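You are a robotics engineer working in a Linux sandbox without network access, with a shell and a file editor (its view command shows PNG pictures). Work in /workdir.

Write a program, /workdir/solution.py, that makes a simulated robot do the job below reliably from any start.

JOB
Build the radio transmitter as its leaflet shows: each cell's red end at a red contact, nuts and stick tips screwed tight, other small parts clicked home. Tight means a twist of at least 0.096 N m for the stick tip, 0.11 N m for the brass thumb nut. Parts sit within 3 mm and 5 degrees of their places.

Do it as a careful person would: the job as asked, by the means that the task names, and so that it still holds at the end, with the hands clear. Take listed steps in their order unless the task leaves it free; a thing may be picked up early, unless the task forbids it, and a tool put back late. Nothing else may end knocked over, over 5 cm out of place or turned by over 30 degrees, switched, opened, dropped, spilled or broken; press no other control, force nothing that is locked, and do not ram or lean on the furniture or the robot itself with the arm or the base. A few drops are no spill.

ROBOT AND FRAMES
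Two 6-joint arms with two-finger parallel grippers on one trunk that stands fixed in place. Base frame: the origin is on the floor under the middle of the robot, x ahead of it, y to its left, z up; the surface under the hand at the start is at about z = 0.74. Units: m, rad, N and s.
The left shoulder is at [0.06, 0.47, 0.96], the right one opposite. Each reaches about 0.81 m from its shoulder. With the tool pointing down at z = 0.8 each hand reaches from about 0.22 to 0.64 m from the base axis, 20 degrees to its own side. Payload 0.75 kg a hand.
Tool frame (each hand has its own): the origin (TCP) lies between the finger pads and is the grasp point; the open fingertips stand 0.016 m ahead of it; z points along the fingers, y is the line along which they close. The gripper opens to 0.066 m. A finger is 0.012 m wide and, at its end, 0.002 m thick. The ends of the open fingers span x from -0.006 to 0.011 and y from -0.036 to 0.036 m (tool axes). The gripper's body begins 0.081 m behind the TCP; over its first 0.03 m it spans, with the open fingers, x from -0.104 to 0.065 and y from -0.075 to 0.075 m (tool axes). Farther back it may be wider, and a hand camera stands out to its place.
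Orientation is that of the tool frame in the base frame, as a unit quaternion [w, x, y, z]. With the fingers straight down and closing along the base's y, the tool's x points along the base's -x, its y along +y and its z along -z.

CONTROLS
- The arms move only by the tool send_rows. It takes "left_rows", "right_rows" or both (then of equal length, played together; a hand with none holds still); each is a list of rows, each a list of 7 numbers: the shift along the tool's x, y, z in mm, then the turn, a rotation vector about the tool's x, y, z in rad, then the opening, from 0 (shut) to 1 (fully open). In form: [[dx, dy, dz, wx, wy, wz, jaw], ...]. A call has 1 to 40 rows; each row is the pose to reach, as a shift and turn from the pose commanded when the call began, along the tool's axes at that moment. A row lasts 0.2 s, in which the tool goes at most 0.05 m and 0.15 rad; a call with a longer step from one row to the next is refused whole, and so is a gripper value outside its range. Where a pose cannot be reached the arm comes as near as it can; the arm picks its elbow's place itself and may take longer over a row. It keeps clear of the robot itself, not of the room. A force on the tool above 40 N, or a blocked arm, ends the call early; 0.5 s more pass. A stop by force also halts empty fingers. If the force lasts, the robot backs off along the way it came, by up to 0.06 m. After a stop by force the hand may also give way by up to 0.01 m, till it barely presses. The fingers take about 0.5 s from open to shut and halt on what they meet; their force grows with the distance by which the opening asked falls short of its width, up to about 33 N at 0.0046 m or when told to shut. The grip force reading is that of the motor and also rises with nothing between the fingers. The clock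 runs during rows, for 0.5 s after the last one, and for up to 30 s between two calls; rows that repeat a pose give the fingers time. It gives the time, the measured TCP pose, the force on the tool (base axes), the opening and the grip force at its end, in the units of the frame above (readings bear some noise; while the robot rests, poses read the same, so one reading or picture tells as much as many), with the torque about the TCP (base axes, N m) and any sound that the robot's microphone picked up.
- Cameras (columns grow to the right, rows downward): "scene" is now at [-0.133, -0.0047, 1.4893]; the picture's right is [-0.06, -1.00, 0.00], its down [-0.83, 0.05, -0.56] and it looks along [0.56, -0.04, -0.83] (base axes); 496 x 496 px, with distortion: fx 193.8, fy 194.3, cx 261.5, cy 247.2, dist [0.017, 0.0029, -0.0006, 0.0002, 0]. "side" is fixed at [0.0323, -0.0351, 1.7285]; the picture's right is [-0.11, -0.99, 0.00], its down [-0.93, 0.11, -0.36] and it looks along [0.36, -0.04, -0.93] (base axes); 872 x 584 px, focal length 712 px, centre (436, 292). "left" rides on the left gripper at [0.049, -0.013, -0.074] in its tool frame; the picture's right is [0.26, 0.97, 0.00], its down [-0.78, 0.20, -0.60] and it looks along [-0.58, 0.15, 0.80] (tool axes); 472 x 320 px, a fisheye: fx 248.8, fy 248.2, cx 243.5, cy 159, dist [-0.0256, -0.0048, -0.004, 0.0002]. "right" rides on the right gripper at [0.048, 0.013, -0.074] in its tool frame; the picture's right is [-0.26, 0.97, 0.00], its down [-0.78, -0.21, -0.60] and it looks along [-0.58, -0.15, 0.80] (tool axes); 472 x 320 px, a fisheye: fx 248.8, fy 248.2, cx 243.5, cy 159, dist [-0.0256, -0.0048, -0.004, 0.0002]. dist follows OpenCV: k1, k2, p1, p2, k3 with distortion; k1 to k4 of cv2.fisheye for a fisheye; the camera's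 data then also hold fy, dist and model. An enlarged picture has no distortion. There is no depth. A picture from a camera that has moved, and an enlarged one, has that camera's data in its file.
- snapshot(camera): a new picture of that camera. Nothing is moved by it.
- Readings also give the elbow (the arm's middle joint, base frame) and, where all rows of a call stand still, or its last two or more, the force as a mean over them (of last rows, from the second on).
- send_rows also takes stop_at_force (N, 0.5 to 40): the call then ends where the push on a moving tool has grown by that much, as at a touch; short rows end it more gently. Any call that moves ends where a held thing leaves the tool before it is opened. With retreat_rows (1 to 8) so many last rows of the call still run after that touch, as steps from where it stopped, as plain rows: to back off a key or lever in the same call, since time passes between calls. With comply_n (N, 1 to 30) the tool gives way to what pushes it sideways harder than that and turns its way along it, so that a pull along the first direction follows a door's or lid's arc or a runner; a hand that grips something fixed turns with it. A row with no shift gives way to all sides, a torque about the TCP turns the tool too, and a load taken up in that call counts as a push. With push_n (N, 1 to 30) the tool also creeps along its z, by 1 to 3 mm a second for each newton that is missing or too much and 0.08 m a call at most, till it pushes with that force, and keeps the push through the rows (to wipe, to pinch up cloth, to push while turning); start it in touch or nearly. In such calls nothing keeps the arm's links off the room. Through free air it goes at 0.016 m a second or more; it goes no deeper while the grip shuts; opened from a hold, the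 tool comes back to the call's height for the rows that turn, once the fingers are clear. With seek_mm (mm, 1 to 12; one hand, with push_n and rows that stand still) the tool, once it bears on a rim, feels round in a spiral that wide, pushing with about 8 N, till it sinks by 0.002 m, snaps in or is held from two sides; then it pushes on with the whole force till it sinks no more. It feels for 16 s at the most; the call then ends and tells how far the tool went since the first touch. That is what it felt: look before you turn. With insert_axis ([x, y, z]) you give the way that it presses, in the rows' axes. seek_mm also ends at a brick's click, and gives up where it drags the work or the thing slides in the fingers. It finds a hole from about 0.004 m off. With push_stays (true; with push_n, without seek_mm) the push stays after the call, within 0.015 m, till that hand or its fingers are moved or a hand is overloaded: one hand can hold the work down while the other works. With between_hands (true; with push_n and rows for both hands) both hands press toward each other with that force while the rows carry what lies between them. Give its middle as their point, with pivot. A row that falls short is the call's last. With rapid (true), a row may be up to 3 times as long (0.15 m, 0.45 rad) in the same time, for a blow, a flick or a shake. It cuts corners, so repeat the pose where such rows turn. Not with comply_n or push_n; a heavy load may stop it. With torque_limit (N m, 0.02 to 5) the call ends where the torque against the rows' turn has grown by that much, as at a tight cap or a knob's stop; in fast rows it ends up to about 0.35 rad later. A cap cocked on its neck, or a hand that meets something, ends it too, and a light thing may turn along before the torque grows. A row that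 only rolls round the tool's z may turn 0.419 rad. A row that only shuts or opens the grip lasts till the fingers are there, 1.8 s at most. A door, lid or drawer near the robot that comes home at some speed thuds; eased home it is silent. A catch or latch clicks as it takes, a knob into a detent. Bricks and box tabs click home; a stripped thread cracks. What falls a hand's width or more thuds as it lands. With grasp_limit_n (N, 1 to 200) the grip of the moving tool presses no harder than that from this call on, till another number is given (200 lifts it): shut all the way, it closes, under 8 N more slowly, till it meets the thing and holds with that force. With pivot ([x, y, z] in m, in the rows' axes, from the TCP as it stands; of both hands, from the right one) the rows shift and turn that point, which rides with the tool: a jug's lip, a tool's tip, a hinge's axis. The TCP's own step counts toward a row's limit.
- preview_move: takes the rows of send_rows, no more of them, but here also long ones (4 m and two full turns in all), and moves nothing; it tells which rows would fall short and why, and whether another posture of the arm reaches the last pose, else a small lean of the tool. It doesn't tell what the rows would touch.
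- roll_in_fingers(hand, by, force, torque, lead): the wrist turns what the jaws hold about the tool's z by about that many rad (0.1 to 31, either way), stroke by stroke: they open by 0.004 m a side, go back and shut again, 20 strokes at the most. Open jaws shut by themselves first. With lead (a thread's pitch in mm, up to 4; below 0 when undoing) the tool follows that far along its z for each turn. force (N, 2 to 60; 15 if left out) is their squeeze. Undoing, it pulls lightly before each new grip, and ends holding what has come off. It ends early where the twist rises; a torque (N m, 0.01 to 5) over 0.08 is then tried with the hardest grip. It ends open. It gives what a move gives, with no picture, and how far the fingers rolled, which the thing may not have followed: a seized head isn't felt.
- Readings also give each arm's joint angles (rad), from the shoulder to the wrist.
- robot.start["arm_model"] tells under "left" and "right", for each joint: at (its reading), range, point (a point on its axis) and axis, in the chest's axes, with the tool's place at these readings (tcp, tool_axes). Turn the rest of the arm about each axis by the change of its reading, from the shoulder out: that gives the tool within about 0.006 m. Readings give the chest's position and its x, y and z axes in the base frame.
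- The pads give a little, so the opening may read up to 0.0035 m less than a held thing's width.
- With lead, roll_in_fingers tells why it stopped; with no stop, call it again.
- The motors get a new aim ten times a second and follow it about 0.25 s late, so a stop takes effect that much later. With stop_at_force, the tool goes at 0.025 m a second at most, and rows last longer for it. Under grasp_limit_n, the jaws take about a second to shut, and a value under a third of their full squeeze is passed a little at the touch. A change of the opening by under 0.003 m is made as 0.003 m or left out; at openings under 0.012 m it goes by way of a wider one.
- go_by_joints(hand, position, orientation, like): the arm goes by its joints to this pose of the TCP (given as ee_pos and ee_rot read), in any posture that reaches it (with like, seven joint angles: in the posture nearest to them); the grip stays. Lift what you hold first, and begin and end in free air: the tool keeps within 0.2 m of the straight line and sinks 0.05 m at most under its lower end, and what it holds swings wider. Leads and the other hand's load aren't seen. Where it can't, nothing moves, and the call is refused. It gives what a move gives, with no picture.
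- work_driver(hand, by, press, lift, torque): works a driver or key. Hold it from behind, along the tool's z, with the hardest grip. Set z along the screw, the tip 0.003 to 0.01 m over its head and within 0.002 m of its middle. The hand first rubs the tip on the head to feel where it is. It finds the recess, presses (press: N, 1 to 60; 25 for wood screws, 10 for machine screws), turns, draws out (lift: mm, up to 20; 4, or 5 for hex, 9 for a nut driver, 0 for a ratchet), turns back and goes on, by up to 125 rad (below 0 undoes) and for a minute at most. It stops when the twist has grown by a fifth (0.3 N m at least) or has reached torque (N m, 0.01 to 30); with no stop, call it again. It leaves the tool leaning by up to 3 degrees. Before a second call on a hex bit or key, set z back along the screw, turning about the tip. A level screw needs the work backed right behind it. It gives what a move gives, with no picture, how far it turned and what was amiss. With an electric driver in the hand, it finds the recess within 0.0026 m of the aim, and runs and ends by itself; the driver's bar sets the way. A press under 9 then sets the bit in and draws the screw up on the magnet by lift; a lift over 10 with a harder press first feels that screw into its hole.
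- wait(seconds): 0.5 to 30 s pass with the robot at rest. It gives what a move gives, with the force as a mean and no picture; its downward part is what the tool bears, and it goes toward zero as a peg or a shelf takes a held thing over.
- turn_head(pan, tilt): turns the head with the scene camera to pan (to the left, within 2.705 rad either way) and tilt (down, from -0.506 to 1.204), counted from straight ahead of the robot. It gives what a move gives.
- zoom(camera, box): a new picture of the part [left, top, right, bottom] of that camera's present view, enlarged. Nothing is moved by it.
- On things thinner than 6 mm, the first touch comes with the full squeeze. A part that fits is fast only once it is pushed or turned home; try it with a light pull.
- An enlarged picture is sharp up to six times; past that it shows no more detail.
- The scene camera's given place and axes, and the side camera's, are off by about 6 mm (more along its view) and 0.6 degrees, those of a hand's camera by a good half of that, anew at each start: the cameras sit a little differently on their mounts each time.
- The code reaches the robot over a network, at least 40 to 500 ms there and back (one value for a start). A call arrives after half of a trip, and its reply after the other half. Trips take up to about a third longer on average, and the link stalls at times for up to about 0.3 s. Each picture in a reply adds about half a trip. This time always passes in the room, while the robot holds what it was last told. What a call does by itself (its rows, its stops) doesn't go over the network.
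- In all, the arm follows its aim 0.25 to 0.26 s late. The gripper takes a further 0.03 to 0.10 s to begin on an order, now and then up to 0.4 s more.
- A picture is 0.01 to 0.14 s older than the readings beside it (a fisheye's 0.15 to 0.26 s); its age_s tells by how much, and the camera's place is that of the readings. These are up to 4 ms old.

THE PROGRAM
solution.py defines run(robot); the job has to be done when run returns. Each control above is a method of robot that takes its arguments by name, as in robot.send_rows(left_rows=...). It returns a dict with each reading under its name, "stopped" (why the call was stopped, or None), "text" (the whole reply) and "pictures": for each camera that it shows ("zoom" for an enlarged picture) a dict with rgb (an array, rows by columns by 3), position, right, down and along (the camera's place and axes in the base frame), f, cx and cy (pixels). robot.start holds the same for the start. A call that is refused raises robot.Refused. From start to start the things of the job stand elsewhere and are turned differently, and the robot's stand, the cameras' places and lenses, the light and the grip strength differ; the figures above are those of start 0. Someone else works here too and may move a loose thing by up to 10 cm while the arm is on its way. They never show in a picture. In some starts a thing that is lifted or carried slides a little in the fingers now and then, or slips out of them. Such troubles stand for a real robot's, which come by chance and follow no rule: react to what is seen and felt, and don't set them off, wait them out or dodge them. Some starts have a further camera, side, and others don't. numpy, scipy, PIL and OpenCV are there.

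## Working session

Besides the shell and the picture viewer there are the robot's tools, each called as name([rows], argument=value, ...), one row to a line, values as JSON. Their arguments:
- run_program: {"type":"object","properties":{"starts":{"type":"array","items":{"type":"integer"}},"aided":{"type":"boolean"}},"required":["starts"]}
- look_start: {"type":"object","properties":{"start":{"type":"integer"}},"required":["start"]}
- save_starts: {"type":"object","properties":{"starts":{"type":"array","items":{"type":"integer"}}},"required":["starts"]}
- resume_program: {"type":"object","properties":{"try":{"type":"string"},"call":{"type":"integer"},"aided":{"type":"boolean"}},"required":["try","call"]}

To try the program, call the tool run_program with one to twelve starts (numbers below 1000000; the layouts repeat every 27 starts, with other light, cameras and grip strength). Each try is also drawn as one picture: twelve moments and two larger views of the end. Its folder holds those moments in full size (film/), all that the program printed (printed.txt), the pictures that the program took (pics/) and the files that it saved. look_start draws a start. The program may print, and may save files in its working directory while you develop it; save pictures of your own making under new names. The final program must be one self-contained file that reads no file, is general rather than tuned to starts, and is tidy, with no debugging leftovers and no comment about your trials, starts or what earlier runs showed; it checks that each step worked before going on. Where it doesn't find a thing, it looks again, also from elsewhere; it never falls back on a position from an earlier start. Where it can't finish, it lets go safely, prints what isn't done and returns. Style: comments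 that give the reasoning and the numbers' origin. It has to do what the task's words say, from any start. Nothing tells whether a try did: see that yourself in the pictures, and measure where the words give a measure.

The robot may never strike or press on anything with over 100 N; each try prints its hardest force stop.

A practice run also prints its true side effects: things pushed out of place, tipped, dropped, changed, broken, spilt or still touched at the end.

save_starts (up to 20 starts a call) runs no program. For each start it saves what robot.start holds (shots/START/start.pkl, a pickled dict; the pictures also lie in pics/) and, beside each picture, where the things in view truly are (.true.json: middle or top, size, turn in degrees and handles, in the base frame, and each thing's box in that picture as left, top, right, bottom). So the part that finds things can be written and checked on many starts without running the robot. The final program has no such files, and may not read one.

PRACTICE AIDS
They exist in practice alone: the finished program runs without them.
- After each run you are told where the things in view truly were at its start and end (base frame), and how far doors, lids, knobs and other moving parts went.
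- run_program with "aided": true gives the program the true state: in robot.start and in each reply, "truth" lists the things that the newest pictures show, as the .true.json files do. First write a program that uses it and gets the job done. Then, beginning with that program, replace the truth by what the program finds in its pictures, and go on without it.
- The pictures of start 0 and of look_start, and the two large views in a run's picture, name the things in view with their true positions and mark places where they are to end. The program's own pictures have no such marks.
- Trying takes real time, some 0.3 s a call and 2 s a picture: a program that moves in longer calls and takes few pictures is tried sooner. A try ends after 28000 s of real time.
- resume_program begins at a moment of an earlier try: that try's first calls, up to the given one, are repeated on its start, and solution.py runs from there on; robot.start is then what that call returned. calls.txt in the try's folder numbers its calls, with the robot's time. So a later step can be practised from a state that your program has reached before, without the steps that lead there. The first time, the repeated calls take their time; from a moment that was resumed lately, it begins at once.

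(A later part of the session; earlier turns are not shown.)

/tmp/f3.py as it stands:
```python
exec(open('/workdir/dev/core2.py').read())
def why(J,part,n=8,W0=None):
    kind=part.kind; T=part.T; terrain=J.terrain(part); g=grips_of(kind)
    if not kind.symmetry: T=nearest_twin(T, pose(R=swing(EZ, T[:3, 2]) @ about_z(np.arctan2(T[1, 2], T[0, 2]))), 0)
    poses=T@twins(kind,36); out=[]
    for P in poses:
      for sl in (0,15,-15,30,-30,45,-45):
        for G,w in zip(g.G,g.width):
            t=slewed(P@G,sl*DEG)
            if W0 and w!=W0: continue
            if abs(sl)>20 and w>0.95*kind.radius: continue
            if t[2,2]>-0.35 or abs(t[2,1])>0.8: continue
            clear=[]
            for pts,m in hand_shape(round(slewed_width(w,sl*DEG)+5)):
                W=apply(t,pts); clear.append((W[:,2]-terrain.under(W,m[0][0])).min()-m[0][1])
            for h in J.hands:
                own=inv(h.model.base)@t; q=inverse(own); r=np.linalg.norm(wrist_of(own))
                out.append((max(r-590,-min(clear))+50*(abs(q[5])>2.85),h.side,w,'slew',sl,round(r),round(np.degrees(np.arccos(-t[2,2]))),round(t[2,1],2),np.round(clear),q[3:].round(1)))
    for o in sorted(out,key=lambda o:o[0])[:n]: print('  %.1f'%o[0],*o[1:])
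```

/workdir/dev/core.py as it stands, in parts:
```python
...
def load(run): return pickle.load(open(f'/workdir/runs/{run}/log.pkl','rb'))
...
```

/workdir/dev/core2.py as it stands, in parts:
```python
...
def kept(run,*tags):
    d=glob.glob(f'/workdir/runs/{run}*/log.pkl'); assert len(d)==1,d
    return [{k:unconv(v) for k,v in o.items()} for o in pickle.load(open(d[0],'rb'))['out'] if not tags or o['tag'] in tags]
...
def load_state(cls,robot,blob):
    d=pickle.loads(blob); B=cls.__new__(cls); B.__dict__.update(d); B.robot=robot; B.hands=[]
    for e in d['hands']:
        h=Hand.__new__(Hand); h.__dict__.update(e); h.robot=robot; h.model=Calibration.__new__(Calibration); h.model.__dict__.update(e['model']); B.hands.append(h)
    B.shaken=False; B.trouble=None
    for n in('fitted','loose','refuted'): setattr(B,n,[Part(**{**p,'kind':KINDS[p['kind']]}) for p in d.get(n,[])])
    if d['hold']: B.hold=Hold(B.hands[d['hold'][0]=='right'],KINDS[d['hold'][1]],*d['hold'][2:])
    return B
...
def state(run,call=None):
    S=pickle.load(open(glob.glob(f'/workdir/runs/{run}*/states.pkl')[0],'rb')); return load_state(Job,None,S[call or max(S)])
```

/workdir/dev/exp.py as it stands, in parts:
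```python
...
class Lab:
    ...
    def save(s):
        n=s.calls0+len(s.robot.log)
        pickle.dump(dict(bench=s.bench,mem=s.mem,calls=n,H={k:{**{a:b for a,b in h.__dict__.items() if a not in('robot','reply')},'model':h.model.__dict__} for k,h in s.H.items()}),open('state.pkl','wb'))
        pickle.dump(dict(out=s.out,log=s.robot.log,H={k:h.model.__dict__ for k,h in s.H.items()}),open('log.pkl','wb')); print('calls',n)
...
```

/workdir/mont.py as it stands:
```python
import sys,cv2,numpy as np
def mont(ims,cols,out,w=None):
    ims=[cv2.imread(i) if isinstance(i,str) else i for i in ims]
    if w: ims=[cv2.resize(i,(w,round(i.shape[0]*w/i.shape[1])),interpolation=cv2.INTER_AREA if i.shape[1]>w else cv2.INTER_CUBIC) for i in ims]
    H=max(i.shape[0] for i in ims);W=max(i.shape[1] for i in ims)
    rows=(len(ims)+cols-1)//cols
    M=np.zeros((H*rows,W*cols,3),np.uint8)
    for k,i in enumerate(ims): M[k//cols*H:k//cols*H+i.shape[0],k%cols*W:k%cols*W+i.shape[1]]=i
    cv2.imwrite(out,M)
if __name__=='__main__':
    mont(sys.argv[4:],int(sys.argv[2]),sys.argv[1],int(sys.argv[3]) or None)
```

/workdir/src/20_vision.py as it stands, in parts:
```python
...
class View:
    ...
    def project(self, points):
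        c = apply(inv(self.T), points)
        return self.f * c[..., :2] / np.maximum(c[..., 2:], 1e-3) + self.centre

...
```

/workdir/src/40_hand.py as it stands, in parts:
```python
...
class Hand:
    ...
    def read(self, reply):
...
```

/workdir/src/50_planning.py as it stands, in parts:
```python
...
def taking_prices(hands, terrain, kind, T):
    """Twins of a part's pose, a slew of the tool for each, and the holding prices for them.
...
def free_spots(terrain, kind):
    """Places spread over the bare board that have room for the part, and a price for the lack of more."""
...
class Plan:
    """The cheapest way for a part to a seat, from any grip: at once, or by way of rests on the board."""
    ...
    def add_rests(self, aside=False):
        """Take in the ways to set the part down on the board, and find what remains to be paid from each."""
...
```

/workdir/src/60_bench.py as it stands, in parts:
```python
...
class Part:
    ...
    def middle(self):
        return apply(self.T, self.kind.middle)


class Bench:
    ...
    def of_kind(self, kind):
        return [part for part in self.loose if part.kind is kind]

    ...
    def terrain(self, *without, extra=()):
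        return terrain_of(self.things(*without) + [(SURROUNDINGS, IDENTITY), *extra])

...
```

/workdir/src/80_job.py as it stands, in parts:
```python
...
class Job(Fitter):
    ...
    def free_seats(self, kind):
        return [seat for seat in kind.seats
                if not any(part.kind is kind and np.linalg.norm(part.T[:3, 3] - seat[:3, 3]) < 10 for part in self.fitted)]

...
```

```bash
cd /workdir && cat > /tmp/g2.py <<'E'
exec(open('/tmp/f3.py').read())
J=state('040_start126',1952); p=J.of_kind(TIP)[0]; p.T=[o for o in kept('040_start126','measure') if o['call']==1960][0]['found']
seat=J.free_seats(TIP)[0]; plan=Plan(J.hands,J.terrain(p),TIP,J.case@seat); g=plan.grips
print('least',plan.least)
poses,sl,tk=taking_prices(J.hands,J.terrain(p),TIP,p.T)
plan.add_rests()
for k in range(len(g.G)):
    if g.price[k] in (0,0.5) and (np.isfinite(tk[:,:,k].min()) or np.isfinite(plan.onward[:,k].min())) and g.G[k][1,1]+g.G[k][2,1]>0: print(g.width[k],g.G[k][:3,2],tk[:,:,k].min(1),plan.onward[:,k])
print(free_spots(plan.terrain,TIP))
E
python3 /tmp/g2.py
```

```text
least 0.33692712
13.2 [ 0.  0. -1.] [inf inf] [1.41 1.41]
13.2 [-0.13  0.   -0.99] [inf inf] [1.41 1.41]
13.2 [-0.26  0.   -0.97] [inf inf] [1.18 1.43]
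13.2 [-0.38  0.   -0.92] [inf inf] [0.42 1.18]
13.2 [-0.5   0.   -0.87] [inf inf] [0.52 0.55]
13.2 [-0.61  0.   -0.79] [inf inf] [0.83 0.83]
13.2 [-0.71  0.   -0.71] [inf inf] [1.3 1.3]
13.2 [-0.79  0.   -0.61] [inf inf] [1.87 1.94]
13.2 [-0.87  0.   -0.5 ] [inf inf] [2.51 2.6 ]
13.2 [-0.99  0.   -0.13] [inf inf] [4.75 4.75]
13.2 [-1.  0. -0.] [inf inf] [4.35 4.35]
13.2 [-0.99  0.    0.13] [inf inf] [4.76 4.86]
13.2 [-0.97  0.    0.26] [inf inf] [4.78 4.95]
13.2 [-0.26  0.    0.97] [inf inf] [8.97 9.19]
13.2 [-0.13  0.    0.99] [inf inf] [8.96 9.29]
13.2 [-0.  0.  1.] [inf inf] [8.55 8.89]
(array([[-150.,   20.,    0.],
       [-145.,   75.,    0.],
       [-110.,  120.,    0.],
       [ -55.,  130.,    0.],
       [-165.,  130.,    0.],
       [-100., -160.,    0.],
       [ -60.,  185.,    0.],
       [   0.,  135.,    0.],
       [ -45., -165.,    0.],
       [  -5.,  190.,    0.],
       [  55.,  125.,    0.],
       [ -55.,  240.,    0.]]), array([0.  , 0.06, 0.11, 0.15, 0.18, 0.19, 0.19, 0.19, 0.21, 0.22, 0.23, 0.24]))
```

run_program(starts=[142,148,151,114,116,117])

```text
start 142: the program ran to its end; ended at 4117 s after 2379 calls; force stops 0; side effects: none; picture: runs/041_start142/film.png
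truly, at the start (base frame, m): stick unit middle [0.446, -0.166, 0.776], turned -11.0 degrees; stick unit middle [0.588, -0.276, 0.776], turned -91.0 degrees; transmitter cover middle [0.51, 0.185, 0.773], turned 0.0 degrees; lithium cell middle [0.306, 0.119, 0.757], turned -107.0 degrees; stick tip middle [0.295, -0.156, 0.755], turned 62.0 degrees; trim knob middle [0.265, -0.071, 0.748], turned -90.0 degrees; brass thumb nut middle [0.3, -0.287, 0.754], turned 56.0 degrees; lithium cell middle [0.337, 0.204, 0.757], turned -1.0 degrees; stick tip middle [0.3, -0.232, 0.755], turned 126.0 degrees; trim knob middle [0.51, -0.234, 0.756], turned 22.0 degrees; brass thumb nut middle [0.442, -0.311, 0.754], turned 112.0 degrees; display module middle [0.582, -0.009, 0.757], turned 91.0 degrees; radio module middle [0.437, -0.234, 0.76], turned 35.0 degrees; transmitter aerial middle [0.435, -0.275, 0.794], turned -90.0 degrees; folded club t-shirt middle [0.43, -0.468, 0.771], turned -89.0 degrees; folded club t-shirt middle [0.438, -0.463, 0.75], turned -91.0 degrees
truly, at the end (base frame, m): stick unit middle [0.459, -0.079, 0.782], turned 88.0 degrees; stick unit middle [0.46, 0.025, 0.782], turned 179.0 degrees; transmitter cover middle [0.453, -0.027, 0.779], turned -91.0 degrees; lithium cell middle [0.41, 0.015, 0.766], turned -91.0 degrees; stick tip middle [0.459, -0.079, 0.814], turned 20.0 degrees; trim knob middle [0.505, 0.02, 0.797], turned 64.0 degrees; brass thumb nut middle [0.461, 0.057, 0.794], turned 158.0 degrees; lithium cell middle [0.409, -0.067, 0.766], turned -90.0 degrees; stick tip middle [0.46, 0.025, 0.814], turned 54.0 degrees; trim knob middle [0.504, -0.076, 0.797], turned -92.0 degrees; brass thumb nut middle [0.458, -0.111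, 0.794], turned -112.0 degrees; display module middle [0.441, -0.026, 0.773], turned 89.0 degrees; radio module middle [0.495, -0.027, 0.776], turned -91.0 degrees; transmitter aerial middle [0.495, -0.027, 0.835], turned -3.0 degrees; dusting brush middle [0.34, 0.465, 0.783], turned -90.0 degrees; flux jar middle [0.345, 0.365, 0.765], turned -90.0 degrees
built the right arm was stopped: stopped in row 5 (right hand): the held thing left the tool; the commanded pose is now the measured one
calls 2379 real 2297 s

start 148: the program ran to its end; ended at 4180 s after 2573 calls; force stops 0; side effects: none; picture: runs/041_start148/film.png
truly, at the start (base frame, m): stick unit middle [0.556, -0.162, 0.776], turned -93.0 degrees; stick unit middle [0.467, -0.217, 0.776], turned -24.0 degrees; transmitter cover middle [0.51, 0.185, 0.773], turned 0.0 degrees; lithium cell middle [0.315, 0.195, 0.757], turned -90.0 degrees; stick tip middle [0.275, -0.112, 0.746], turned 160.0 degrees; trim knob middle [0.31, 0.084, 0.756], turned -26.0 degrees; brass thumb nut middle [0.29, -0.31, 0.754], turned 151.0 degrees; lithium cell middle [0.346, 0.117, 0.757], turned -88.0 degrees; stick tip middle [0.34, -0.151, 0.754], turned 101.0 degrees; trim knob middle [0.506, -0.158, 0.756], turned -177.0 degrees; brass thumb nut middle [0.405, -0.22, 0.754], turned 112.0 degrees; display module middle [0.592, 0.01, 0.757], turned 155.0 degrees; radio module middle [0.278, -0.16, 0.759], turned 131.0 degrees; transmitter aerial middle [0.435, -0.275, 0.794], turned -90.0 degrees; folded club t-shirt middle [0.43, -0.468, 0.771], turned -89.0 degrees; grey project board middle [0.455, -0.02, 0.75], turned -90.0 degrees
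truly, at the end (base frame, m): stick unit middle [0.472, 0.001, 0.782], turned 174.0 degrees; stick unit middle [0.46, -0.102, 0.782], turned 83.0 degrees; transmitter cover middle [0.46, -0.05, 0.779], turned -96.0 degrees; lithium cell middle [0.412, -0.086, 0.766], turned -96.0 degrees; stick tip middle [0.472, 0.001, 0.814], turned -5.0 degrees; trim knob middle [0.505, -0.103, 0.797], turned -79.0 degrees; brass thumb nut middle [0.475, 0.033, 0.794], turned -127.0 degrees; lithium cell middle [0.42, -0.004, 0.767], turned -97.0 degrees; stick tip middle [0.46, -0.102, 0.814], turned 2.0 degrees; trim knob middle [0.516, -0.008, 0.797], turned 147.0 degrees; brass thumb nut middle [0.457, -0.134, 0.794], turned -67.0 degrees; display module middle [0.448, -0.048, 0.774], turned -96.0 degrees; radio module middle [0.502, -0.054, 0.776], turned 83.0 degrees; transmitter aerial middle [0.502, -0.054, 0.835], turned 18.0 degrees; dusting brush middle [0.34, 0.465, 0.783], turned -90.0 degrees; flux jar middle [0.345, 0.365, 0.765], turned -90.0 degrees
built the aerial does not show in the fingers as it should
calls 2573 real 2361 s

start 151: the program ran to its end; ended at 4147 s after 2543 calls; force stops 0; side effects: none; picture: runs/041_start151/film.png
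truly, at the start (base frame, m): stick unit middle [0.594, -0.152, 0.776], turned -118.0 degrees; stick unit middle [0.551, -0.259, 0.776], turned -103.0 degrees; transmitter cover middle [0.51, 0.185, 0.773], turned 0.0 degrees; lithium cell middle [0.33, 0.268, 0.757], turned 170.0 degrees; stick tip middle [0.295, -0.111, 0.755], turned -138.0 degrees; trim knob middle [0.365, -0.199, 0.756], turned -178.0 degrees; brass thumb nut middle [0.276, -0.301, 0.748], turned 153.0 degrees; lithium cell middle [0.362, 0.12, 0.757], turned 60.0 degrees; stick tip middle [0.298, -0.142, 0.755], turned -22.0 degrees; trim knob middle [0.468, -0.263, 0.756], turned 128.0 degrees; brass thumb nut middle [0.431, -0.213, 0.754], turned 145.0 degrees; display module middle [0.587, -0.022, 0.757], turned -14.0 degrees; radio module middle [0.347, -0.299, 0.76], turned -169.0 degrees; transmitter aerial middle [0.435, -0.275, 0.794], turned -90.0 degrees; folded club t-shirt middle [0.43, -0.468, 0.771], turned -89.0 degrees; folded club t-shirt middle [0.438, -0.463, 0.75], turned -91.0 degrees
truly, at the end (base frame, m): stick unit middle [0.488, -0.084, 0.782], turned -93.0 degrees; stick unit middle [0.492, 0.02, 0.782], turned 177.0 degrees; transmitter cover middle [0.485, -0.031, 0.779], turned -92.0 degrees; lithium cell middle [0.439, -0.071, 0.766], turned -92.0 degrees; stick tip middle [0.488, -0.084, 0.814], turned 176.0 degrees; trim knob middle [0.534, -0.081, 0.797], turned 57.0 degrees; brass thumb nut middle [0.494, 0.052, 0.794], turned -131.0 degrees; lithium cell middle [0.442, 0.011, 0.766], turned -92.0 degrees; stick tip middle [0.492, 0.02, 0.814], turned 171.0 degrees; trim knob middle [0.537, 0.014, 0.797], turned 38.0 degrees; brass thumb nut middle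 [0.487, -0.116, 0.794], turned 120.0 degrees; display module middle [0.473, -0.031, 0.774], turned -92.0 degrees; radio module middle [0.526, -0.033, 0.776], turned -92.0 degrees; transmitter aerial middle [0.526, -0.033, 0.835], turned -6.0 degrees; dusting brush middle [0.34, 0.465, 0.783], turned -90.0 degrees; flux jar middle [0.345, 0.365, 0.765], turned -90.0 degrees
built None
calls 2543 real 2403 s

start 114: the program ran to its end; ended at 4023 s after 2485 calls; force stops 0; side effects: none; picture: runs/041_start114/film.png
truly, at the start (base frame, m): stick unit middle [0.595, -0.107, 0.776], turned 72.0 degrees; stick unit middle [0.593, -0.184, 0.776], turned -71.0 degrees; transmitter cover middle [0.523, 0.187, 0.773], turned 173.0 degrees; lithium cell middle [0.286, 0.154, 0.757], turned -22.0 degrees; stick tip middle [0.368, -0.131, 0.755], turned -32.0 degrees; trim knob middle [0.288, 0.04, 0.756], turned 56.0 degrees; brass thumb nut middle [0.391, -0.305, 0.754], turned -30.0 degrees; lithium cell middle [0.336, 0.045, 0.757], turned 73.0 degrees; stick tip middle [0.384, -0.185, 0.755], turned 100.0 degrees; trim knob middle [0.595, -0.272, 0.756], turned -178.0 degrees; brass thumb nut middle [0.481, -0.241, 0.754], turned -108.0 degrees; display module middle [0.54, -0.306, 0.757], turned -151.0 degrees; radio module middle [0.277, -0.108, 0.758], turned 2.0 degrees; transmitter aerial middle [0.435, -0.275, 0.794], turned -90.0 degrees; grey project board middle [0.455, -0.02, 0.75], turned -90.0 degrees; transmitter case middle [0.485, -0.02, 0.773], turned -90.0 degrees
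truly, at the end (base frame, m): stick unit middle [0.476, -0.071, 0.782], turned 90.0 degrees; stick unit middle [0.474, 0.033, 0.782], turned -179.0 degrees; transmitter cover middle [0.469, -0.019, 0.779], turned -89.0 degrees; lithium cell middle [0.426, -0.061, 0.766], turned -89.0 degrees; stick tip middle [0.474, 0.033, 0.814], turned 112.0 degrees; trim knob middle [0.521, -0.066, 0.797], turned -44.0 degrees; brass thumb nut middle [0.473, 0.065, 0.794], turned 60.0 degrees; lithium cell middle [0.424, 0.021, 0.766], turned -89.0 degrees; stick tip middle [0.476, -0.071, 0.814], turned 178.0 degrees; trim knob middle [0.519, 0.03, 0.797], turned -81.0 degrees; brass thumb nut middle [0.477, -0.103, 0.794], turned 20.0 degrees; display module middle [0.457, -0.019, 0.774], turned -89.0 degrees; radio module middle [0.511, -0.018, 0.776], turned -89.0 degrees; transmitter aerial middle [0.511, -0.018, 0.835], turned 24.0 degrees; dusting brush middle [0.34, 0.465, 0.783], turned -90.0 degrees; alcohol bottle middle [0.445, 0.47, 0.788], turned -90.0 degrees
built the trim knob is not where it seemed to be
calls 2485 real 2327 s

start 116: the program ran to its end; ended at 4164 s after 2569 calls; force stops 0; side effects: none; picture: runs/041_start116/film.png
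truly, at the start (base frame, m): stick unit middle [0.596, -0.115, 0.776], turned 168.0 degrees; stick unit middle [0.607, -0.294, 0.776], turned -76.0 degrees; transmitter cover middle [0.51, 0.185, 0.773], turned 0.0 degrees; lithium cell middle [0.316, 0.219, 0.757], turned 96.0 degrees; stick tip middle [0.308, -0.135, 0.755], turned 114.0 degrees; trim knob middle [0.548, -0.269, 0.756], turned -33.0 degrees; brass thumb nut middle [0.396, -0.295, 0.754], turned -127.0 degrees; lithium cell middle [0.365, 0.104, 0.757], turned -145.0 degrees; stick tip middle [0.365, -0.183, 0.755], turned -138.0 degrees; trim knob middle [0.329, 0.021, 0.756], turned 121.0 degrees; brass thumb nut middle [0.442, -0.236, 0.754], turned 27.0 degrees; display module middle [0.437, -0.183, 0.757], turned -160.0 degrees; radio module middle [0.5, -0.273, 0.76], turned 111.0 degrees; transmitter aerial middle [0.435, -0.275, 0.794], turned -90.0 degrees; grey project board middle [0.455, -0.02, 0.75], turned -90.0 degrees; transmitter case middle [0.485, -0.02, 0.773], turned -90.0 degrees
truly, at the end (base frame, m): stick unit middle [0.474, -0.083, 0.782], turned 178.0 degrees; stick unit middle [0.477, 0.021, 0.782], turned 178.0 degrees; transmitter cover middle [0.47, -0.031, 0.779], turned -92.0 degrees; lithium cell middle [0.424, -0.071, 0.766], turned -91.0 degrees; stick tip middle [0.477, 0.021, 0.814], turned 152.0 degrees; trim knob middle [0.522, 0.016, 0.797], turned 61.0 degrees; brass thumb nut middle [0.478, 0.053, 0.794], turned 142.0 degrees; lithium cell middle [0.427, 0.011, 0.766], turned -92.0 degrees; stick tip middle [0.474, -0.083, 0.814], turned 162.0 degrees; trim knob middle [0.519, -0.08, 0.797], turned 143.0 degrees; brass thumb nut middle [0.473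, -0.115, 0.794], turned 167.0 degrees; display module middle [0.458, -0.031, 0.774], turned 88.0 degrees; radio module middle [0.512, -0.032, 0.776], turned -92.0 degrees; transmitter aerial middle [0.512, -0.032, 0.835], turned -167.0 degrees; dusting brush middle [0.34, 0.465, 0.783], turned -90.0 degrees; flux jar middle [0.345, 0.365, 0.765], turned -90.0 degrees
built None
calls 2569 real 2581 s

start 117: the program ran to its end; ended at 3633 s after 2325 calls; force stops 0; side effects: none; picture: runs/041_start117/film.png
truly, at the start (base frame, m): stick unit middle [0.496, -0.277, 0.776], turned -132.0 degrees; stick unit middle [0.617, -0.283, 0.776], turned -28.0 degrees; transmitter cover middle [0.51, 0.185, 0.773], turned 0.0 degrees; lithium cell middle [0.291, 0.205, 0.757], turned -16.0 degrees; stick tip middle [0.318, -0.147, 0.755], turned -81.0 degrees; trim knob middle [0.312, 0.025, 0.756], turned -9.0 degrees; brass thumb nut middle [0.292, -0.258, 0.754], turned -46.0 degrees; lithium cell middle [0.381, 0.138, 0.757], turned 88.0 degrees; stick tip middle [0.32, -0.215, 0.758], turned -90.0 degrees; trim knob middle [0.603, -0.17, 0.756], turned 102.0 degrees; brass thumb nut middle [0.358, -0.298, 0.754], turned 0.0 degrees; display module middle [0.378, -0.213, 0.757], turned 85.0 degrees; radio module middle [0.476, -0.158, 0.76], turned 90.0 degrees; transmitter aerial middle [0.435, -0.275, 0.794], turned -90.0 degrees; grey project board middle [0.455, -0.02, 0.75], turned -90.0 degrees; transmitter case middle [0.485, -0.02, 0.773], turned -90.0 degrees
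truly, at the end (base frame, m): stick unit middle [0.488, -0.01, 0.782], turned -11.0 degrees; stick unit middle [0.469, -0.112, 0.782], turned -11.0 degrees; transmitter cover middle [0.473, -0.06, 0.779], turned -100.0 degrees; lithium cell middle [0.421, -0.092, 0.766], turned -100.0 degrees; stick tip middle [0.488, -0.01, 0.814], turned -177.0 degrees; trim knob middle [0.514, -0.116, 0.797], turned -80.0 degrees; brass thumb nut middle [0.493, 0.022, 0.794], turned 38.0 degrees; lithium cell middle [0.436, -0.011, 0.766], turned -101.0 degrees; stick tip middle [0.469, -0.112, 0.814], turned 65.0 degrees; trim knob middle [0.531, -0.022, 0.797], turned 93.0 degrees; brass thumb nut middle [0.463, -0.143, 0.794], turned 57.0 degrees; display module middle [0.46, -0.057, 0.773], turned -101.0 degrees; radio module middle [0.513, -0.067, 0.776], turned 79.0 degrees; transmitter aerial middle [0.513, -0.067, 0.835], turned 177.0 degrees; dusting brush middle [0.34, 0.465, 0.783], turned -90.0 degrees; alcohol bottle middle [0.445, 0.47, 0.788], turned -90.0 degrees
built the radio module is not where it seemed to be
calls 2325 real 2167 s
```

```bash
cd /workdir; python3 dev/sum.py 041 | awk '/^#/||/!!/||/rim/||/</||/slid/' | cut -c1-230; grep -h "case places" runs/041*/trace.txt
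```

```text
# 041_start114
1721 knob: !!1728 the trim knob is not where it seemed to be@measure;
# 041_start116
341 unit: R2.9 rest L1.1 slid@407 [0.4 0.4 0°]
1167 nut: R2.4 rest L0.9 rim1 [0.5 4.9 0°] str18/22° tw110:0.21 [0.4 -0.1 0°]
# 041_start117
449 modul: R4.1 rest !!500 the radio module is not where it seemed to be@measure;
577 displ: R0.4 rim8 17N [0.3 -0.1 1°]
# 041_start142
363 unit: R2.5 rest <heard: thud@383> <stopped in row 5 right hand@383> !!383 the right arm was stopped: stopped in row 5 right hand : the held thing left the tool; the commanded pose is now the measured one@play;
392 unit: R2.4 rest L1.2 slid@461 [0.5 0.3 1°]
505 modul: R3.8 slid@529 rest L2.8 rest slid@573 rest R0.9 14N [0.2 0.3 0°]
659 displ: R3.5 slid@683 rest R0.3 slid@724 rim3 14N [0.2 0.1 0°]
2306 aeria: R1.1 slid@2338 rim3 11N [0.3 0.1 0°]
# 041_start148
1732 tip: R4.4 rest slid@1755 R3.3 rest R0.1 [0.7 2.3 1°] str44/0° tw63:0.15 [0.1 -0.3 1°]
2027 tip: !!2045 there is no way to take the stick tip@carry;
2454 aeria: m3 R1.0 !!2484 the aerial does not show in the fingers as it should@look_at_hold;
# 041_start151
550 displ: R3.9 rest R0.3 rim3 14N [0.5 0.2 2°]
1085 nut: R2.3 rest L0.6 slid@1144 [0.4 4.8 0°] str19/22° tw99:0.21 [0.5 0.4 0°]
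 115 case places 2.27 [1.5 1.6 1.5 1.5 1.8 1.8 1.8 1.8]
```

run_program(starts=[118,119,122,123,125,127])

```text
start 118: the program ran to its end; ended at 4601 s after 2325 calls; force stops 0; side effects: none; picture: runs/042_start118/film.png
truly, at the start (base frame, m): stick unit middle [0.589, -0.277, 0.776], turned 54.0 degrees; stick unit middle [0.48, -0.18, 0.776], turned 82.0 degrees; transmitter cover middle [0.51, 0.185, 0.773], turned 0.0 degrees; lithium cell middle [0.319, 0.061, 0.757], turned -102.0 degrees; stick tip middle [0.34, -0.181, 0.755], turned 52.0 degrees; trim knob middle [0.291, -0.035, 0.756], turned 4.0 degrees; brass thumb nut middle [0.334, -0.306, 0.754], turned 54.0 degrees; lithium cell middle [0.374, 0.125, 0.757], turned 107.0 degrees; stick tip middle [0.32, -0.215, 0.758], turned -90.0 degrees; trim knob middle [0.514, -0.304, 0.756], turned 157.0 degrees; brass thumb nut middle [0.37, -0.265, 0.754], turned -90.0 degrees; display module middle [0.403, -0.183, 0.757], turned -137.0 degrees; radio module middle [0.28, -0.089, 0.76], turned -108.0 degrees; transmitter aerial middle [0.435, -0.275, 0.794], turned -90.0 degrees; folded club t-shirt middle [0.43, -0.468, 0.771], turned -89.0 degrees; grey project board middle [0.455, -0.02, 0.75], turned -90.0 degrees
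truly, at the end (base frame, m): stick unit middle [0.474, -0.083, 0.782], turned 84.0 degrees; stick unit middle [0.483, 0.021, 0.782], turned -6.0 degrees; transmitter cover middle [0.472, -0.03, 0.779], turned -95.0 degrees; lithium cell middle [0.425, -0.068, 0.766], turned -95.0 degrees; stick tip middle [0.483, 0.021, 0.814], turned 99.0 degrees; trim knob middle [0.519, -0.083, 0.797], turned -152.0 degrees; brass thumb nut middle [0.485, 0.053, 0.794], turned -71.0 degrees; lithium cell middle [0.432, 0.014, 0.767], turned -95.0 degrees; stick tip middle [0.474, -0.083, 0.814], turned -157.0 degrees; trim knob middle [0.527, 0.013, 0.797], turned -75.0 degrees; brass thumb nut middle [0.471, -0.115, 0.794], turned 5.0 degrees; display module middle [0.46, -0.03, 0.774], turned 85.0 degrees; radio module middle [0.514, -0.034, 0.776], turned -95.0 degrees; transmitter aerial middle [0.514, -0.034, 0.835], turned -10.0 degrees; dusting brush middle [0.34, 0.465, 0.783], turned -90.0 degrees; alcohol bottle middle [0.445, 0.47, 0.788], turned -90.0 degrees
built None
calls 2325 real 2757 s

start 119: the program ran to its end; ended at 3633 s after 2308 calls; force stops 0; side effects: none; picture: runs/042_start119/film.png
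truly, at the start (base frame, m): stick unit middle [0.546, -0.171, 0.776], turned 146.0 degrees; stick unit middle [0.614, -0.275, 0.776], turned -90.0 degrees; transmitter cover middle [0.5, 0.167, 0.773], turned 180.0 degrees; lithium cell middle [0.283, 0.183, 0.757], turned 3.0 degrees; stick tip middle [0.292, -0.14, 0.754], turned -18.0 degrees; trim knob middle [0.296, -0.007, 0.756], turned 147.0 degrees; brass thumb nut middle [0.355, -0.3, 0.754], turned 107.0 degrees; lithium cell middle [0.349, 0.263, 0.757], turned -140.0 degrees; stick tip middle [0.32, -0.215, 0.758], turned -90.0 degrees; trim knob middle [0.325, -0.134, 0.756], turned -163.0 degrees; brass thumb nut middle [0.37, -0.265, 0.754], turned -90.0 degrees; display module middle [0.394, -0.189, 0.757], turned -124.0 degrees; radio module middle [0.323, -0.254, 0.76], turned -166.0 degrees; transmitter aerial middle [0.435, -0.275, 0.794], turned -90.0 degrees; folded club t-shirt middle [0.43, -0.468, 0.771], turned -89.0 degrees; grey project board middle [0.455, -0.02, 0.75], turned -90.0 degrees
truly, at the end (base frame, m): stick unit middle [0.483, -0.079, 0.782], turned -92.0 degrees; stick unit middle [0.485, 0.025, 0.782], turned -92.0 degrees; transmitter cover middle [0.478, -0.026, 0.779], turned -91.0 degrees; lithium cell middle [0.433, -0.067, 0.766], turned -91.0 degrees; stick tip middle [0.485, 0.025, 0.814], turned -152.0 degrees; trim knob middle [0.529, 0.02, 0.797], turned 89.0 degrees; brass thumb nut middle [0.482, -0.111, 0.794], turned -43.0 degrees; lithium cell middle [0.434, 0.015, 0.767], turned -92.0 degrees; stick tip middle [0.483, -0.079, 0.814], turned -46.0 degrees; trim knob middle [0.528, -0.075, 0.797], turned 82.0 degrees; brass thumb nut middle [0.485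, 0.057, 0.794], turned -83.0 degrees; display module middle [0.466, -0.026, 0.773], turned 89.0 degrees; radio module middle [0.52, -0.027, 0.776], turned 89.0 degrees; transmitter aerial middle [0.52, -0.027, 0.835], turned -22.0 degrees; dusting brush middle [0.34, 0.465, 0.783], turned -90.0 degrees; alcohol bottle middle [0.445, 0.47, 0.788], turned -90.0 degrees
built the aerial has moved
calls 2308 real 2334 s

start 122: the program ran to its end; ended at 3759 s after 2399 calls; force stops 0; side effects: none; picture: runs/042_start122/film.png
truly, at the start (base frame, m): stick unit middle [0.596, -0.089, 0.776], turned -86.0 degrees; stick unit middle [0.58, -0.267, 0.776], turned -94.0 degrees; transmitter cover middle [0.51, 0.185, 0.773], turned 0.0 degrees; lithium cell middle [0.315, 0.195, 0.757], turned -90.0 degrees; stick tip middle [0.302, -0.088, 0.755], turned -27.0 degrees; trim knob middle [0.336, -0.135, 0.756], turned 53.0 degrees; brass thumb nut middle [0.276, -0.254, 0.748], turned 168.0 degrees; lithium cell middle [0.369, 0.252, 0.757], turned -31.0 degrees; stick tip middle [0.32, -0.215, 0.758], turned -90.0 degrees; trim knob middle [0.267, 0.041, 0.748], turned 94.0 degrees; brass thumb nut middle [0.361, -0.306, 0.754], turned -98.0 degrees; display module middle [0.328, 0.103, 0.757], turned -105.0 degrees; radio module middle [0.572, -0.166, 0.76], turned 33.0 degrees; transmitter aerial middle [0.435, -0.275, 0.794], turned -90.0 degrees; grey project board middle [0.455, -0.02, 0.75], turned -90.0 degrees; transmitter case middle [0.485, -0.02, 0.773], turned -90.0 degrees
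truly, at the end (base frame, m): stick unit middle [0.475, -0.065, 0.782], turned -3.0 degrees; stick unit middle [0.479, 0.039, 0.782], turned 87.0 degrees; transmitter cover middle [0.471, -0.013, 0.779], turned -92.0 degrees; lithium cell middle [0.428, 0.03, 0.766], turned -92.0 degrees; stick tip middle [0.479, 0.039, 0.814], turned 57.0 degrees; trim knob middle [0.52, -0.063, 0.797], turned -10.0 degrees; brass thumb nut middle [0.48, 0.071, 0.794], turned 30.0 degrees; lithium cell middle [0.425, -0.052, 0.766], turned -92.0 degrees; stick tip middle [0.475, -0.065, 0.814], turned 122.0 degrees; trim knob middle [0.524, 0.033, 0.797], turned -107.0 degrees; brass thumb nut middle [0.474, -0.097, 0.794], turned 86.0 degrees; display module middle [0.459, -0.012, 0.774], turned -92.0 degrees; radio module middle [0.513, -0.014, 0.776], turned -92.0 degrees; transmitter aerial middle [0.513, -0.014, 0.835], turned 2.0 degrees; dusting brush middle [0.34, 0.465, 0.783], turned -90.0 degrees; alcohol bottle middle [0.445, 0.47, 0.788], turned -90.0 degrees
built the right arm was stopped: stopped in row 5 (right hand): the held thing left the tool; the commanded pose is now the measured one
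calls 2399 real 2479 s

start 123: the program ran to its end; ended at 6451 s after 3802 calls; force stops 0; side effects: radio tip2 on the floor; picture: runs/042_start123/film.png
truly, at the start (base frame, m): stick unit middle [0.598, -0.129, 0.776], turned -91.0 degrees; stick unit middle [0.58, -0.267, 0.776], turned -94.0 degrees; transmitter cover middle [0.51, 0.185, 0.773], turned 0.0 degrees; lithium cell middle [0.287, 0.137, 0.757], turned -130.0 degrees; stick tip middle [0.368, -0.17, 0.755], turned 115.0 degrees; trim knob middle [0.287, -0.095, 0.756], turned -133.0 degrees; brass thumb nut middle [0.401, -0.3, 0.754], turned 118.0 degrees; lithium cell middle [0.36, 0.195, 0.757], turned 90.0 degrees; stick tip middle [0.287, -0.194, 0.755], turned -98.0 degrees; trim knob middle [0.598, -0.181, 0.756], turned 122.0 degrees; brass thumb nut middle [0.42, -0.243, 0.754], turned -166.0 degrees; display module middle [0.287, 0.017, 0.757], turned 18.0 degrees; radio module middle [0.509, -0.228, 0.76], turned 31.0 degrees; transmitter aerial middle [0.435, -0.275, 0.794], turned -90.0 degrees; grey project board middle [0.455, -0.02, 0.75], turned -90.0 degrees; transmitter case middle [0.485, -0.02, 0.773], turned -90.0 degrees
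truly, at the end (base frame, m): stick unit middle [0.473, -0.088, 0.782], turned -7.0 degrees; stick unit middle [0.483, 0.015, 0.782], turned 84.0 degrees; transmitter cover middle [0.473, -0.036, 0.779], turned -96.0 degrees; lithium cell middle [0.433, 0.01, 0.766], turned -97.0 degrees; stick tip middle [0.473, -0.088, 0.814], turned -137.0 degrees; trim knob middle [0.518, -0.088, 0.797], turned 94.0 degrees; brass thumb nut middle [0.47, -0.12, 0.794], turned 77.0 degrees; lithium cell middle [0.424, -0.072, 0.766], turned -96.0 degrees; stick tip middle [0.398, -0.451, 0.007], turned 85.0 degrees; trim knob middle [0.528, 0.007, 0.797], turned 98.0 degrees; brass thumb nut middle [0.487, 0.048, 0.794], turned -62.0 degrees; display module middle [0.46, -0.034, 0.773], turned 83.0 degrees; radio module middle [0.514, -0.04, 0.776], turned 84.0 degrees; transmitter aerial middle [0.435, -0.275, 0.794], turned -90.0 degrees; dusting brush middle [0.34, 0.465, 0.783], turned -90.0 degrees; alcohol bottle middle [0.445, 0.47, 0.788], turned -90.0 degrees
[('stick tip', 1), ('aerial', 1)] no stick tip is to be seen
calls 3802 real 3122 s

start 125: the program ran to its end; ended at 3826 s after 2328 calls; force stops 0; side effects: none; picture: runs/042_start125/film.png
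truly, at the start (base frame, m): stick unit middle [0.551, -0.201, 0.776], turned 123.0 degrees; stick unit middle [0.595, -0.109, 0.776], turned -70.0 degrees; transmitter cover middle [0.51, 0.185, 0.773], turned 0.0 degrees; lithium cell middle [0.266, 0.282, 0.749], turned 28.0 degrees; stick tip middle [0.293, -0.106, 0.754], turned 122.0 degrees; trim knob middle [0.32, 0.036, 0.756], turned -158.0 degrees; brass thumb nut middle [0.294, -0.301, 0.754], turned -141.0 degrees; lithium cell middle [0.347, 0.138, 0.757], turned -5.0 degrees; stick tip middle [0.326, -0.243, 0.754], turned 47.0 degrees; trim knob middle [0.476, -0.167, 0.756], turned 86.0 degrees; brass thumb nut middle [0.396, -0.281, 0.754], turned 59.0 degrees; display module middle [0.507, -0.296, 0.757], turned -43.0 degrees; radio module middle [0.367, -0.154, 0.76], turned -169.0 degrees; transmitter aerial middle [0.435, -0.275, 0.794], turned -90.0 degrees; folded club t-shirt middle [0.43, -0.468, 0.771], turned -89.0 degrees; folded club t-shirt middle [0.438, -0.463, 0.75], turned -91.0 degrees
truly, at the end (base frame, m): stick unit middle [0.476, -0.077, 0.782], turned -93.0 degrees; stick unit middle [0.48, 0.027, 0.782], turned 177.0 degrees; transmitter cover middle [0.472, -0.024, 0.779], turned -92.0 degrees; lithium cell middle [0.426, -0.064, 0.766], turned -93.0 degrees; stick tip middle [0.476, -0.077, 0.814], turned 79.0 degrees; trim knob middle [0.525, 0.021, 0.797], turned 108.0 degrees; brass thumb nut middle [0.474, -0.109, 0.794], turned -40.0 degrees; lithium cell middle [0.43, 0.018, 0.766], turned -93.0 degrees; stick tip middle [0.48, 0.027, 0.814], turned 134.0 degrees; trim knob middle [0.521, -0.075, 0.797], turned 74.0 degrees; brass thumb nut middle [0.482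, 0.059, 0.794], turned -116.0 degrees; display module middle [0.46, -0.024, 0.774], turned -93.0 degrees; radio module middle [0.514, -0.026, 0.776], turned 87.0 degrees; transmitter aerial middle [0.514, -0.026, 0.835], turned 33.0 degrees; dusting brush middle [0.34, 0.465, 0.783], turned -90.0 degrees; alcohol bottle middle [0.445, 0.47, 0.788], turned -90.0 degrees
built the stick unit is not where it seemed to be
calls 2328 real 2427 s

start 127: the program ran to its end; ended at 3850 s after 2454 calls; force stops 0; side effects: none; picture: runs/042_start127/film.png
truly, at the start (base frame, m): stick unit middle [0.58, -0.185, 0.776], turned -85.0 degrees; stick unit middle [0.433, -0.188, 0.776], turned -52.0 degrees; transmitter cover middle [0.51, 0.185, 0.773], turned 0.0 degrees; lithium cell middle [0.315, 0.195, 0.757], turned -90.0 degrees; stick tip middle [0.337, -0.124, 0.755], turned 137.0 degrees; trim knob middle [0.596, 0.047, 0.756], turned 96.0 degrees; brass thumb nut middle [0.314, -0.301, 0.754], turned 21.0 degrees; lithium cell middle [0.36, 0.195, 0.757], turned 90.0 degrees; stick tip middle [0.293, -0.202, 0.755], turned -14.0 degrees; trim knob middle [0.499, -0.288, 0.756], turned 96.0 degrees; brass thumb nut middle [0.373, -0.296, 0.754], turned 133.0 degrees; display module middle [0.289, 0.097, 0.757], turned 137.0 degrees; radio module middle [0.264, -0.152, 0.755], turned -152.0 degrees; transmitter aerial middle [0.435, -0.275, 0.794], turned -90.0 degrees; grey project board middle [0.455, -0.02, 0.75], turned -90.0 degrees; transmitter case middle [0.485, -0.02, 0.773], turned -90.0 degrees
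truly, at the end (base frame, m): stick unit middle [0.478, -0.09, 0.782], turned -94.0 degrees; stick unit middle [0.484, 0.014, 0.782], turned -94.0 degrees; transmitter cover middle [0.476, -0.038, 0.779], turned -93.0 degrees; lithium cell middle [0.429, -0.076, 0.766], turned -93.0 degrees; stick tip middle [0.478, -0.09, 0.814], turned 30.0 degrees; trim knob middle [0.529, 0.007, 0.797], turned -117.0 degrees; brass thumb nut middle [0.476, -0.122, 0.794], turned 121.0 degrees; lithium cell middle [0.434, 0.006, 0.766], turned -94.0 degrees; stick tip middle [0.484, 0.014, 0.814], turned 170.0 degrees; trim knob middle [0.523, -0.089, 0.797], turned -11.0 degrees; brass thumb nut middle [0.486, 0.046, 0.794], turned 171.0 degrees; display module middle [0.463, -0.037, 0.774], turned -93.0 degrees; radio module middle [0.517, -0.04, 0.776], turned -93.0 degrees; transmitter aerial middle [0.517, -0.04, 0.835], turned -33.0 degrees; dusting brush middle [0.34, 0.465, 0.783], turned -90.0 degrees; flux jar middle [0.345, 0.365, 0.765], turned -90.0 degrees
built None
calls 2454 real 2457 s
```

```bash
cd /workdir; python3 dev/sum.py 042 | awk '/^#/||/!!/||/rim/||/</||/slid/' | cut -c1-260 | uniq -f1 | head -40
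```

```text
# 042_start118
115 cell: R1.1 rim1 11N [0.4 0.1 0°]
540 displ: R0.8 rim3 17N [0.4 -0.5 1°]
# 042_start119
365 unit: R2.6 rest L1.4 rim1 [0.3 0.2 0°]
580 displ: R0.5 rim6 14N [0.4 0.1 1°]
1577 knob: L0.8 rim5 11N [0.7 0.8 0°]
2166 aeria: R0.9 !!2182 the aerial has moved@approach;
2191 aeria: m3 R1.6 slid@2222 slid@2227 [0.3 1.1 0°] 16N [0.0 0.1 0°]
# 042_start122
280 unit: R1.2 slid@309 [0.2 0.4 0°]
460 modul: R4.7 slid@485 rest R2.6 rest m3 R1.0 20N [0.4 0.2 0°]
675 cover: L1.7 slid@710 [0.5 0.2 0°]
760 nut: R0.1 <stopped in row 5 right hand@779> !!779 the right arm was stopped: stopped in row 5 right hand : the held thing left the tool; the commanded pose is now the measured one@play;
# 042_start123
111 cell: L1.1 <heard: thud thud@131> 11N [0.4 0.7 1°]
563 displ: R0.6 rim1 20N [0.3 0.2 1°]
708 nut: R0.2 <heard: thud@733> <stopped in row 5 right hand@733> !!733 the right arm was stopped: stopped in row 5 right hand : the held thing left the tool; the commanded pose is now the measured one@play;
1927 tip: !!2022 no stick tip is to be seen@search;
# 042_start125
181 cell: !!200 there is no way to take the cell@carry;
210 cell: L4.8 slid@230 rest R0.8 11N [0.2 -0.3 2°]
309 unit: m3 m4 !!323 the stick unit is not where it seemed to be@measure;
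408 unit: R3.2 rest slid@431 rest L1.6 [0.2 0.1 0°]
585 displ: R0.2 rim6 14N [0.0 0.6 2°]
1672 tip: R3.1 rest R0.3 rim1 [0.2 2.3 1°] str24/22° tw79:0.17 [0.2 -0.2 1°]
1980 tip: R3.7 rest L0.5 slid@2044 [0.3 1.9 1°] str20/28° tw64:0.18 [0.5 0.4 1°]
# 042_start127
605 displ: L0.9 rim2 17N [0.3 0.2 2°]
```

```bash
cd /workdir && cat > /tmp/g7.py <<'E'
exec(open('/workdir/dev/core2.py').read())
d='runs/042_start123'
S=pickle.load(open(d+'/states.pkl','rb'))
for c in sorted(S)[:17]:
    J=load_state(Job,None,S[c]); print(c,len(J.fitted),[(p.middle.round().astype(int).tolist(),p.T[:3,2].round(1).tolist()) for p in J.of_kind(TIP)])
E
python3 /tmp/g7.py; awk '$1>=111 && $1<=140' runs/042_start123/trace.txt | cut -c1-200
```

```text
111 0 [([-117, -150, 7], [0.4, -0.9, 0.0]), ([-197, -175, 4], [-0.2, -1.0, 0.0])]
177 1 [([-116, -150, 7], [-0.4, 0.9, -0.0])]
292 2 [([-116, -150, 7], [-0.5, 0.9, -0.0])]
363 3 [([-116, -150, 7], [-0.4, 0.9, -0.0])]
463 4 [([-116, -150, 7], [-0.5, 0.9, -0.0])]
563 5 [([-116, -150, 7], [-0.4, 0.9, -0.0])]
630 6 [([-116, -150, 7], [-0.4, 0.9, -0.0])]
708 7 [([-116, -150, 7], [-0.5, 0.9, -0.0])]
742 7 [([-116, -150, 7], [-0.4, 0.9, -0.0])]
1051 8 [([-116, -150, 7], [-0.4, 0.9, -0.1])]
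1515 9 [([-115, -150, 7], [-0.5, 0.9, -0.0])]
1579 10 [([-115, -150, 7], [-0.4, 0.9, -0.0])]
1647 11 [([-115, -150, 7], [-0.5, 0.9, -0.0])]
1927 12 []
2030 12 []
2127 12 []
2226 12 []
 111 overview case 0.82 [-0.02 -0.08  0.03  0.   -0.    0.  ]
 111 == state cell 162s
 111 options [(1.1, [-125, 215, 9], 73, 0), (2.1, [-125, 215, 9], -9, 0), (1.0, [-198, 157, 9], 73, 0), (1.9, [-198, 157, 9], -9, 0)]
 118 measure cell 2 1.38 1.38 [-197.42  158.09    7.84] [-0.64 -0.77  0.  ]
 118 grip 1.08 left [-194.1   162.11   20.57] [-0.08 -0.1  -0.99] 18
 123 last look cell 0.85 238 0.87 [-0.44 -0.15  0.11] [ 0.12 -0.24  0.01]
 129 settled 5 [-0.81  0.28 -0.36] 1.40
 130 gripped 16.70 18 32.90
 131    >> heard: thud, thud
 133 in hand cell 0.91 0.91 196 [-0.11  0.26 -0.05  0.67 -0.15 -0.07]
 133 release 0.16 True [-44.   73.3  17.6] [ 0. -1.  0.] [ 0.   -0.13 -0.99]
 136 in hand cell 0.70 0.72 181 [-0.05 -0.36  0.04 -0.72 -0.05  0.08]
 138 in hand cell 0.71 0.70 180 [ 0.1  -0.05  0.01 -0.08 -0.1   0.01]
 139 case 0.78 1310 [ 0.33 -0.01 -0.35] [-0.13 -0.07 -0.06]
```

```bash
cd /workdir && cat > /tmp/g5.py <<'E'
exec(open('/workdir/dev/core2.py').read())
import PIL.Image
K=kept('042_start123','overview')[:3]; ims=[]
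for o in K:
    v=o['view']; u=v.project([[-198,-174,0]])[0].astype(int)
    im=np.pad(np.asarray(v.rgb).astype(np.uint8),((80,80),(80,80),(0,0)))[u[1]+80-50:u[1]+80+70,u[0]+80-60:u[0]+80+60]
    ims.append(cv2.resize(im,(420,420),interpolation=cv2.INTER_CUBIC))
print([(o['tag'],o['call']) for o in K])
PIL.Image.fromarray(np.hstack(ims)).save('/tmp/m.png')
E
python3 /tmp/g5.py; sed -n '128,133p' runs/042_start123/calls.txt; cat > /tmp/g3.py <<'E'
import json,glob,numpy as np
for s in range(27):
    T=json.load(open(glob.glob(f'shots/{s}/pics/*scene*.true.json')[0]))['things']
    o=np.array([485,-20,748.])+[*{3:(100,0),21:(50,-50),24:(50,-50),26:(0,-50)}.get(s%27,(0,0)),0]
    out=[(t['name'].split()[-1],(np.array(t['centre'])*1000-o).round().astype(int).tolist(),t['yaw'],t['tilt']) for t in T if 'centre' in t and abs(t['centre'][1]*1000-o[1])<330 and t['centre'][0]*1000-o[0]<-190 and t['name'].split()[-1] in('tip','cell','knob','nut') and (t['tilt']>5 or 'cell' in t['name'])]
    if out: print(s,out)
E
python3 /tmp/g3.py
```

```text
[('overview', 11), ('overview', 108), ('overview', 111)]
128 253.3 s send_rows
129 254.3 s send_rows
130 255.8 s send_rows
131 257.5 s send_rows
132 258.6 s send_rows
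133 258.9 s zoom
1 [('cell', [-199, 225, 9], 4.0, 0)]
2 [('nut', [-209, -213, 0], 134.0, 20)]
4 [('tip', [-191, -161, 7], 35.0, 90), ('knob', [-222, -120, 1], -90.0, 90)]
5 [('tip', [-197, -185, 7], -176.0, 90)]
6 [('cell', [-199, 174, 9], -22.0, 0)]
7 [('knob', [-220, -51, 0], -90.0, 90)]
9 [('cell', [-194, 225, 9], -16.0, 0)]
11 [('cell', [-202, 203, 9], 3.0, 15), ('tip', [-193, -120, 6], -18.0, 90)]
12 [('cell', [-198, 159, 9], 126.0, 0), ('tip', [-210, -66, 2], 157.0, 66)]
13 [('tip', [-210, -92, -2], 160.0, 90)]
14 [('nut', [-209, -234, 0], 168.0, 22), ('knob', [-218, 61, 0], 94.0, 90)]
15 [('cell', [-198, 157, 9], -130.0, 0), ('tip', [-198, -175, 7], -98.0, 90)]
16 [('nut', [-209, -281, 0], 153.0, 22)]
17 [('cell', [-219, 302, 1], 28.0, 158), ('tip', [-192, -86, 6], 122.0, 90)]
18 [('cell', [-192, 262, 9], -21.0, 0)]
19 [('tip', [-192, -182, 7], -14.0, 90)]
20 [('tip', [-221, -240, -2], 40.0, 90), ('knob', [-210, 5, 3], -137.0, 31)]
21 [('cell', [-204, 170, 8], -179.0, 14), ('nut', [-227, -229, -2], -134.0, 180)]
23 [('cell', [-195, 173, 9], 111.0, 0), ('tip', [-191, -174, 6], 117.0, 90)]
24 [('cell', [-197, 177, 9], 92.0, 0)]
25 [('tip', [-209, -155, -2], -176.0, 90), ('nut', [-213, -229, 2], 89.0, 90)]
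26 [('tip', [-207, -170, 3], 154.0, 57), ('knob', [-219, -30, 0], 91.0, 90)]
```

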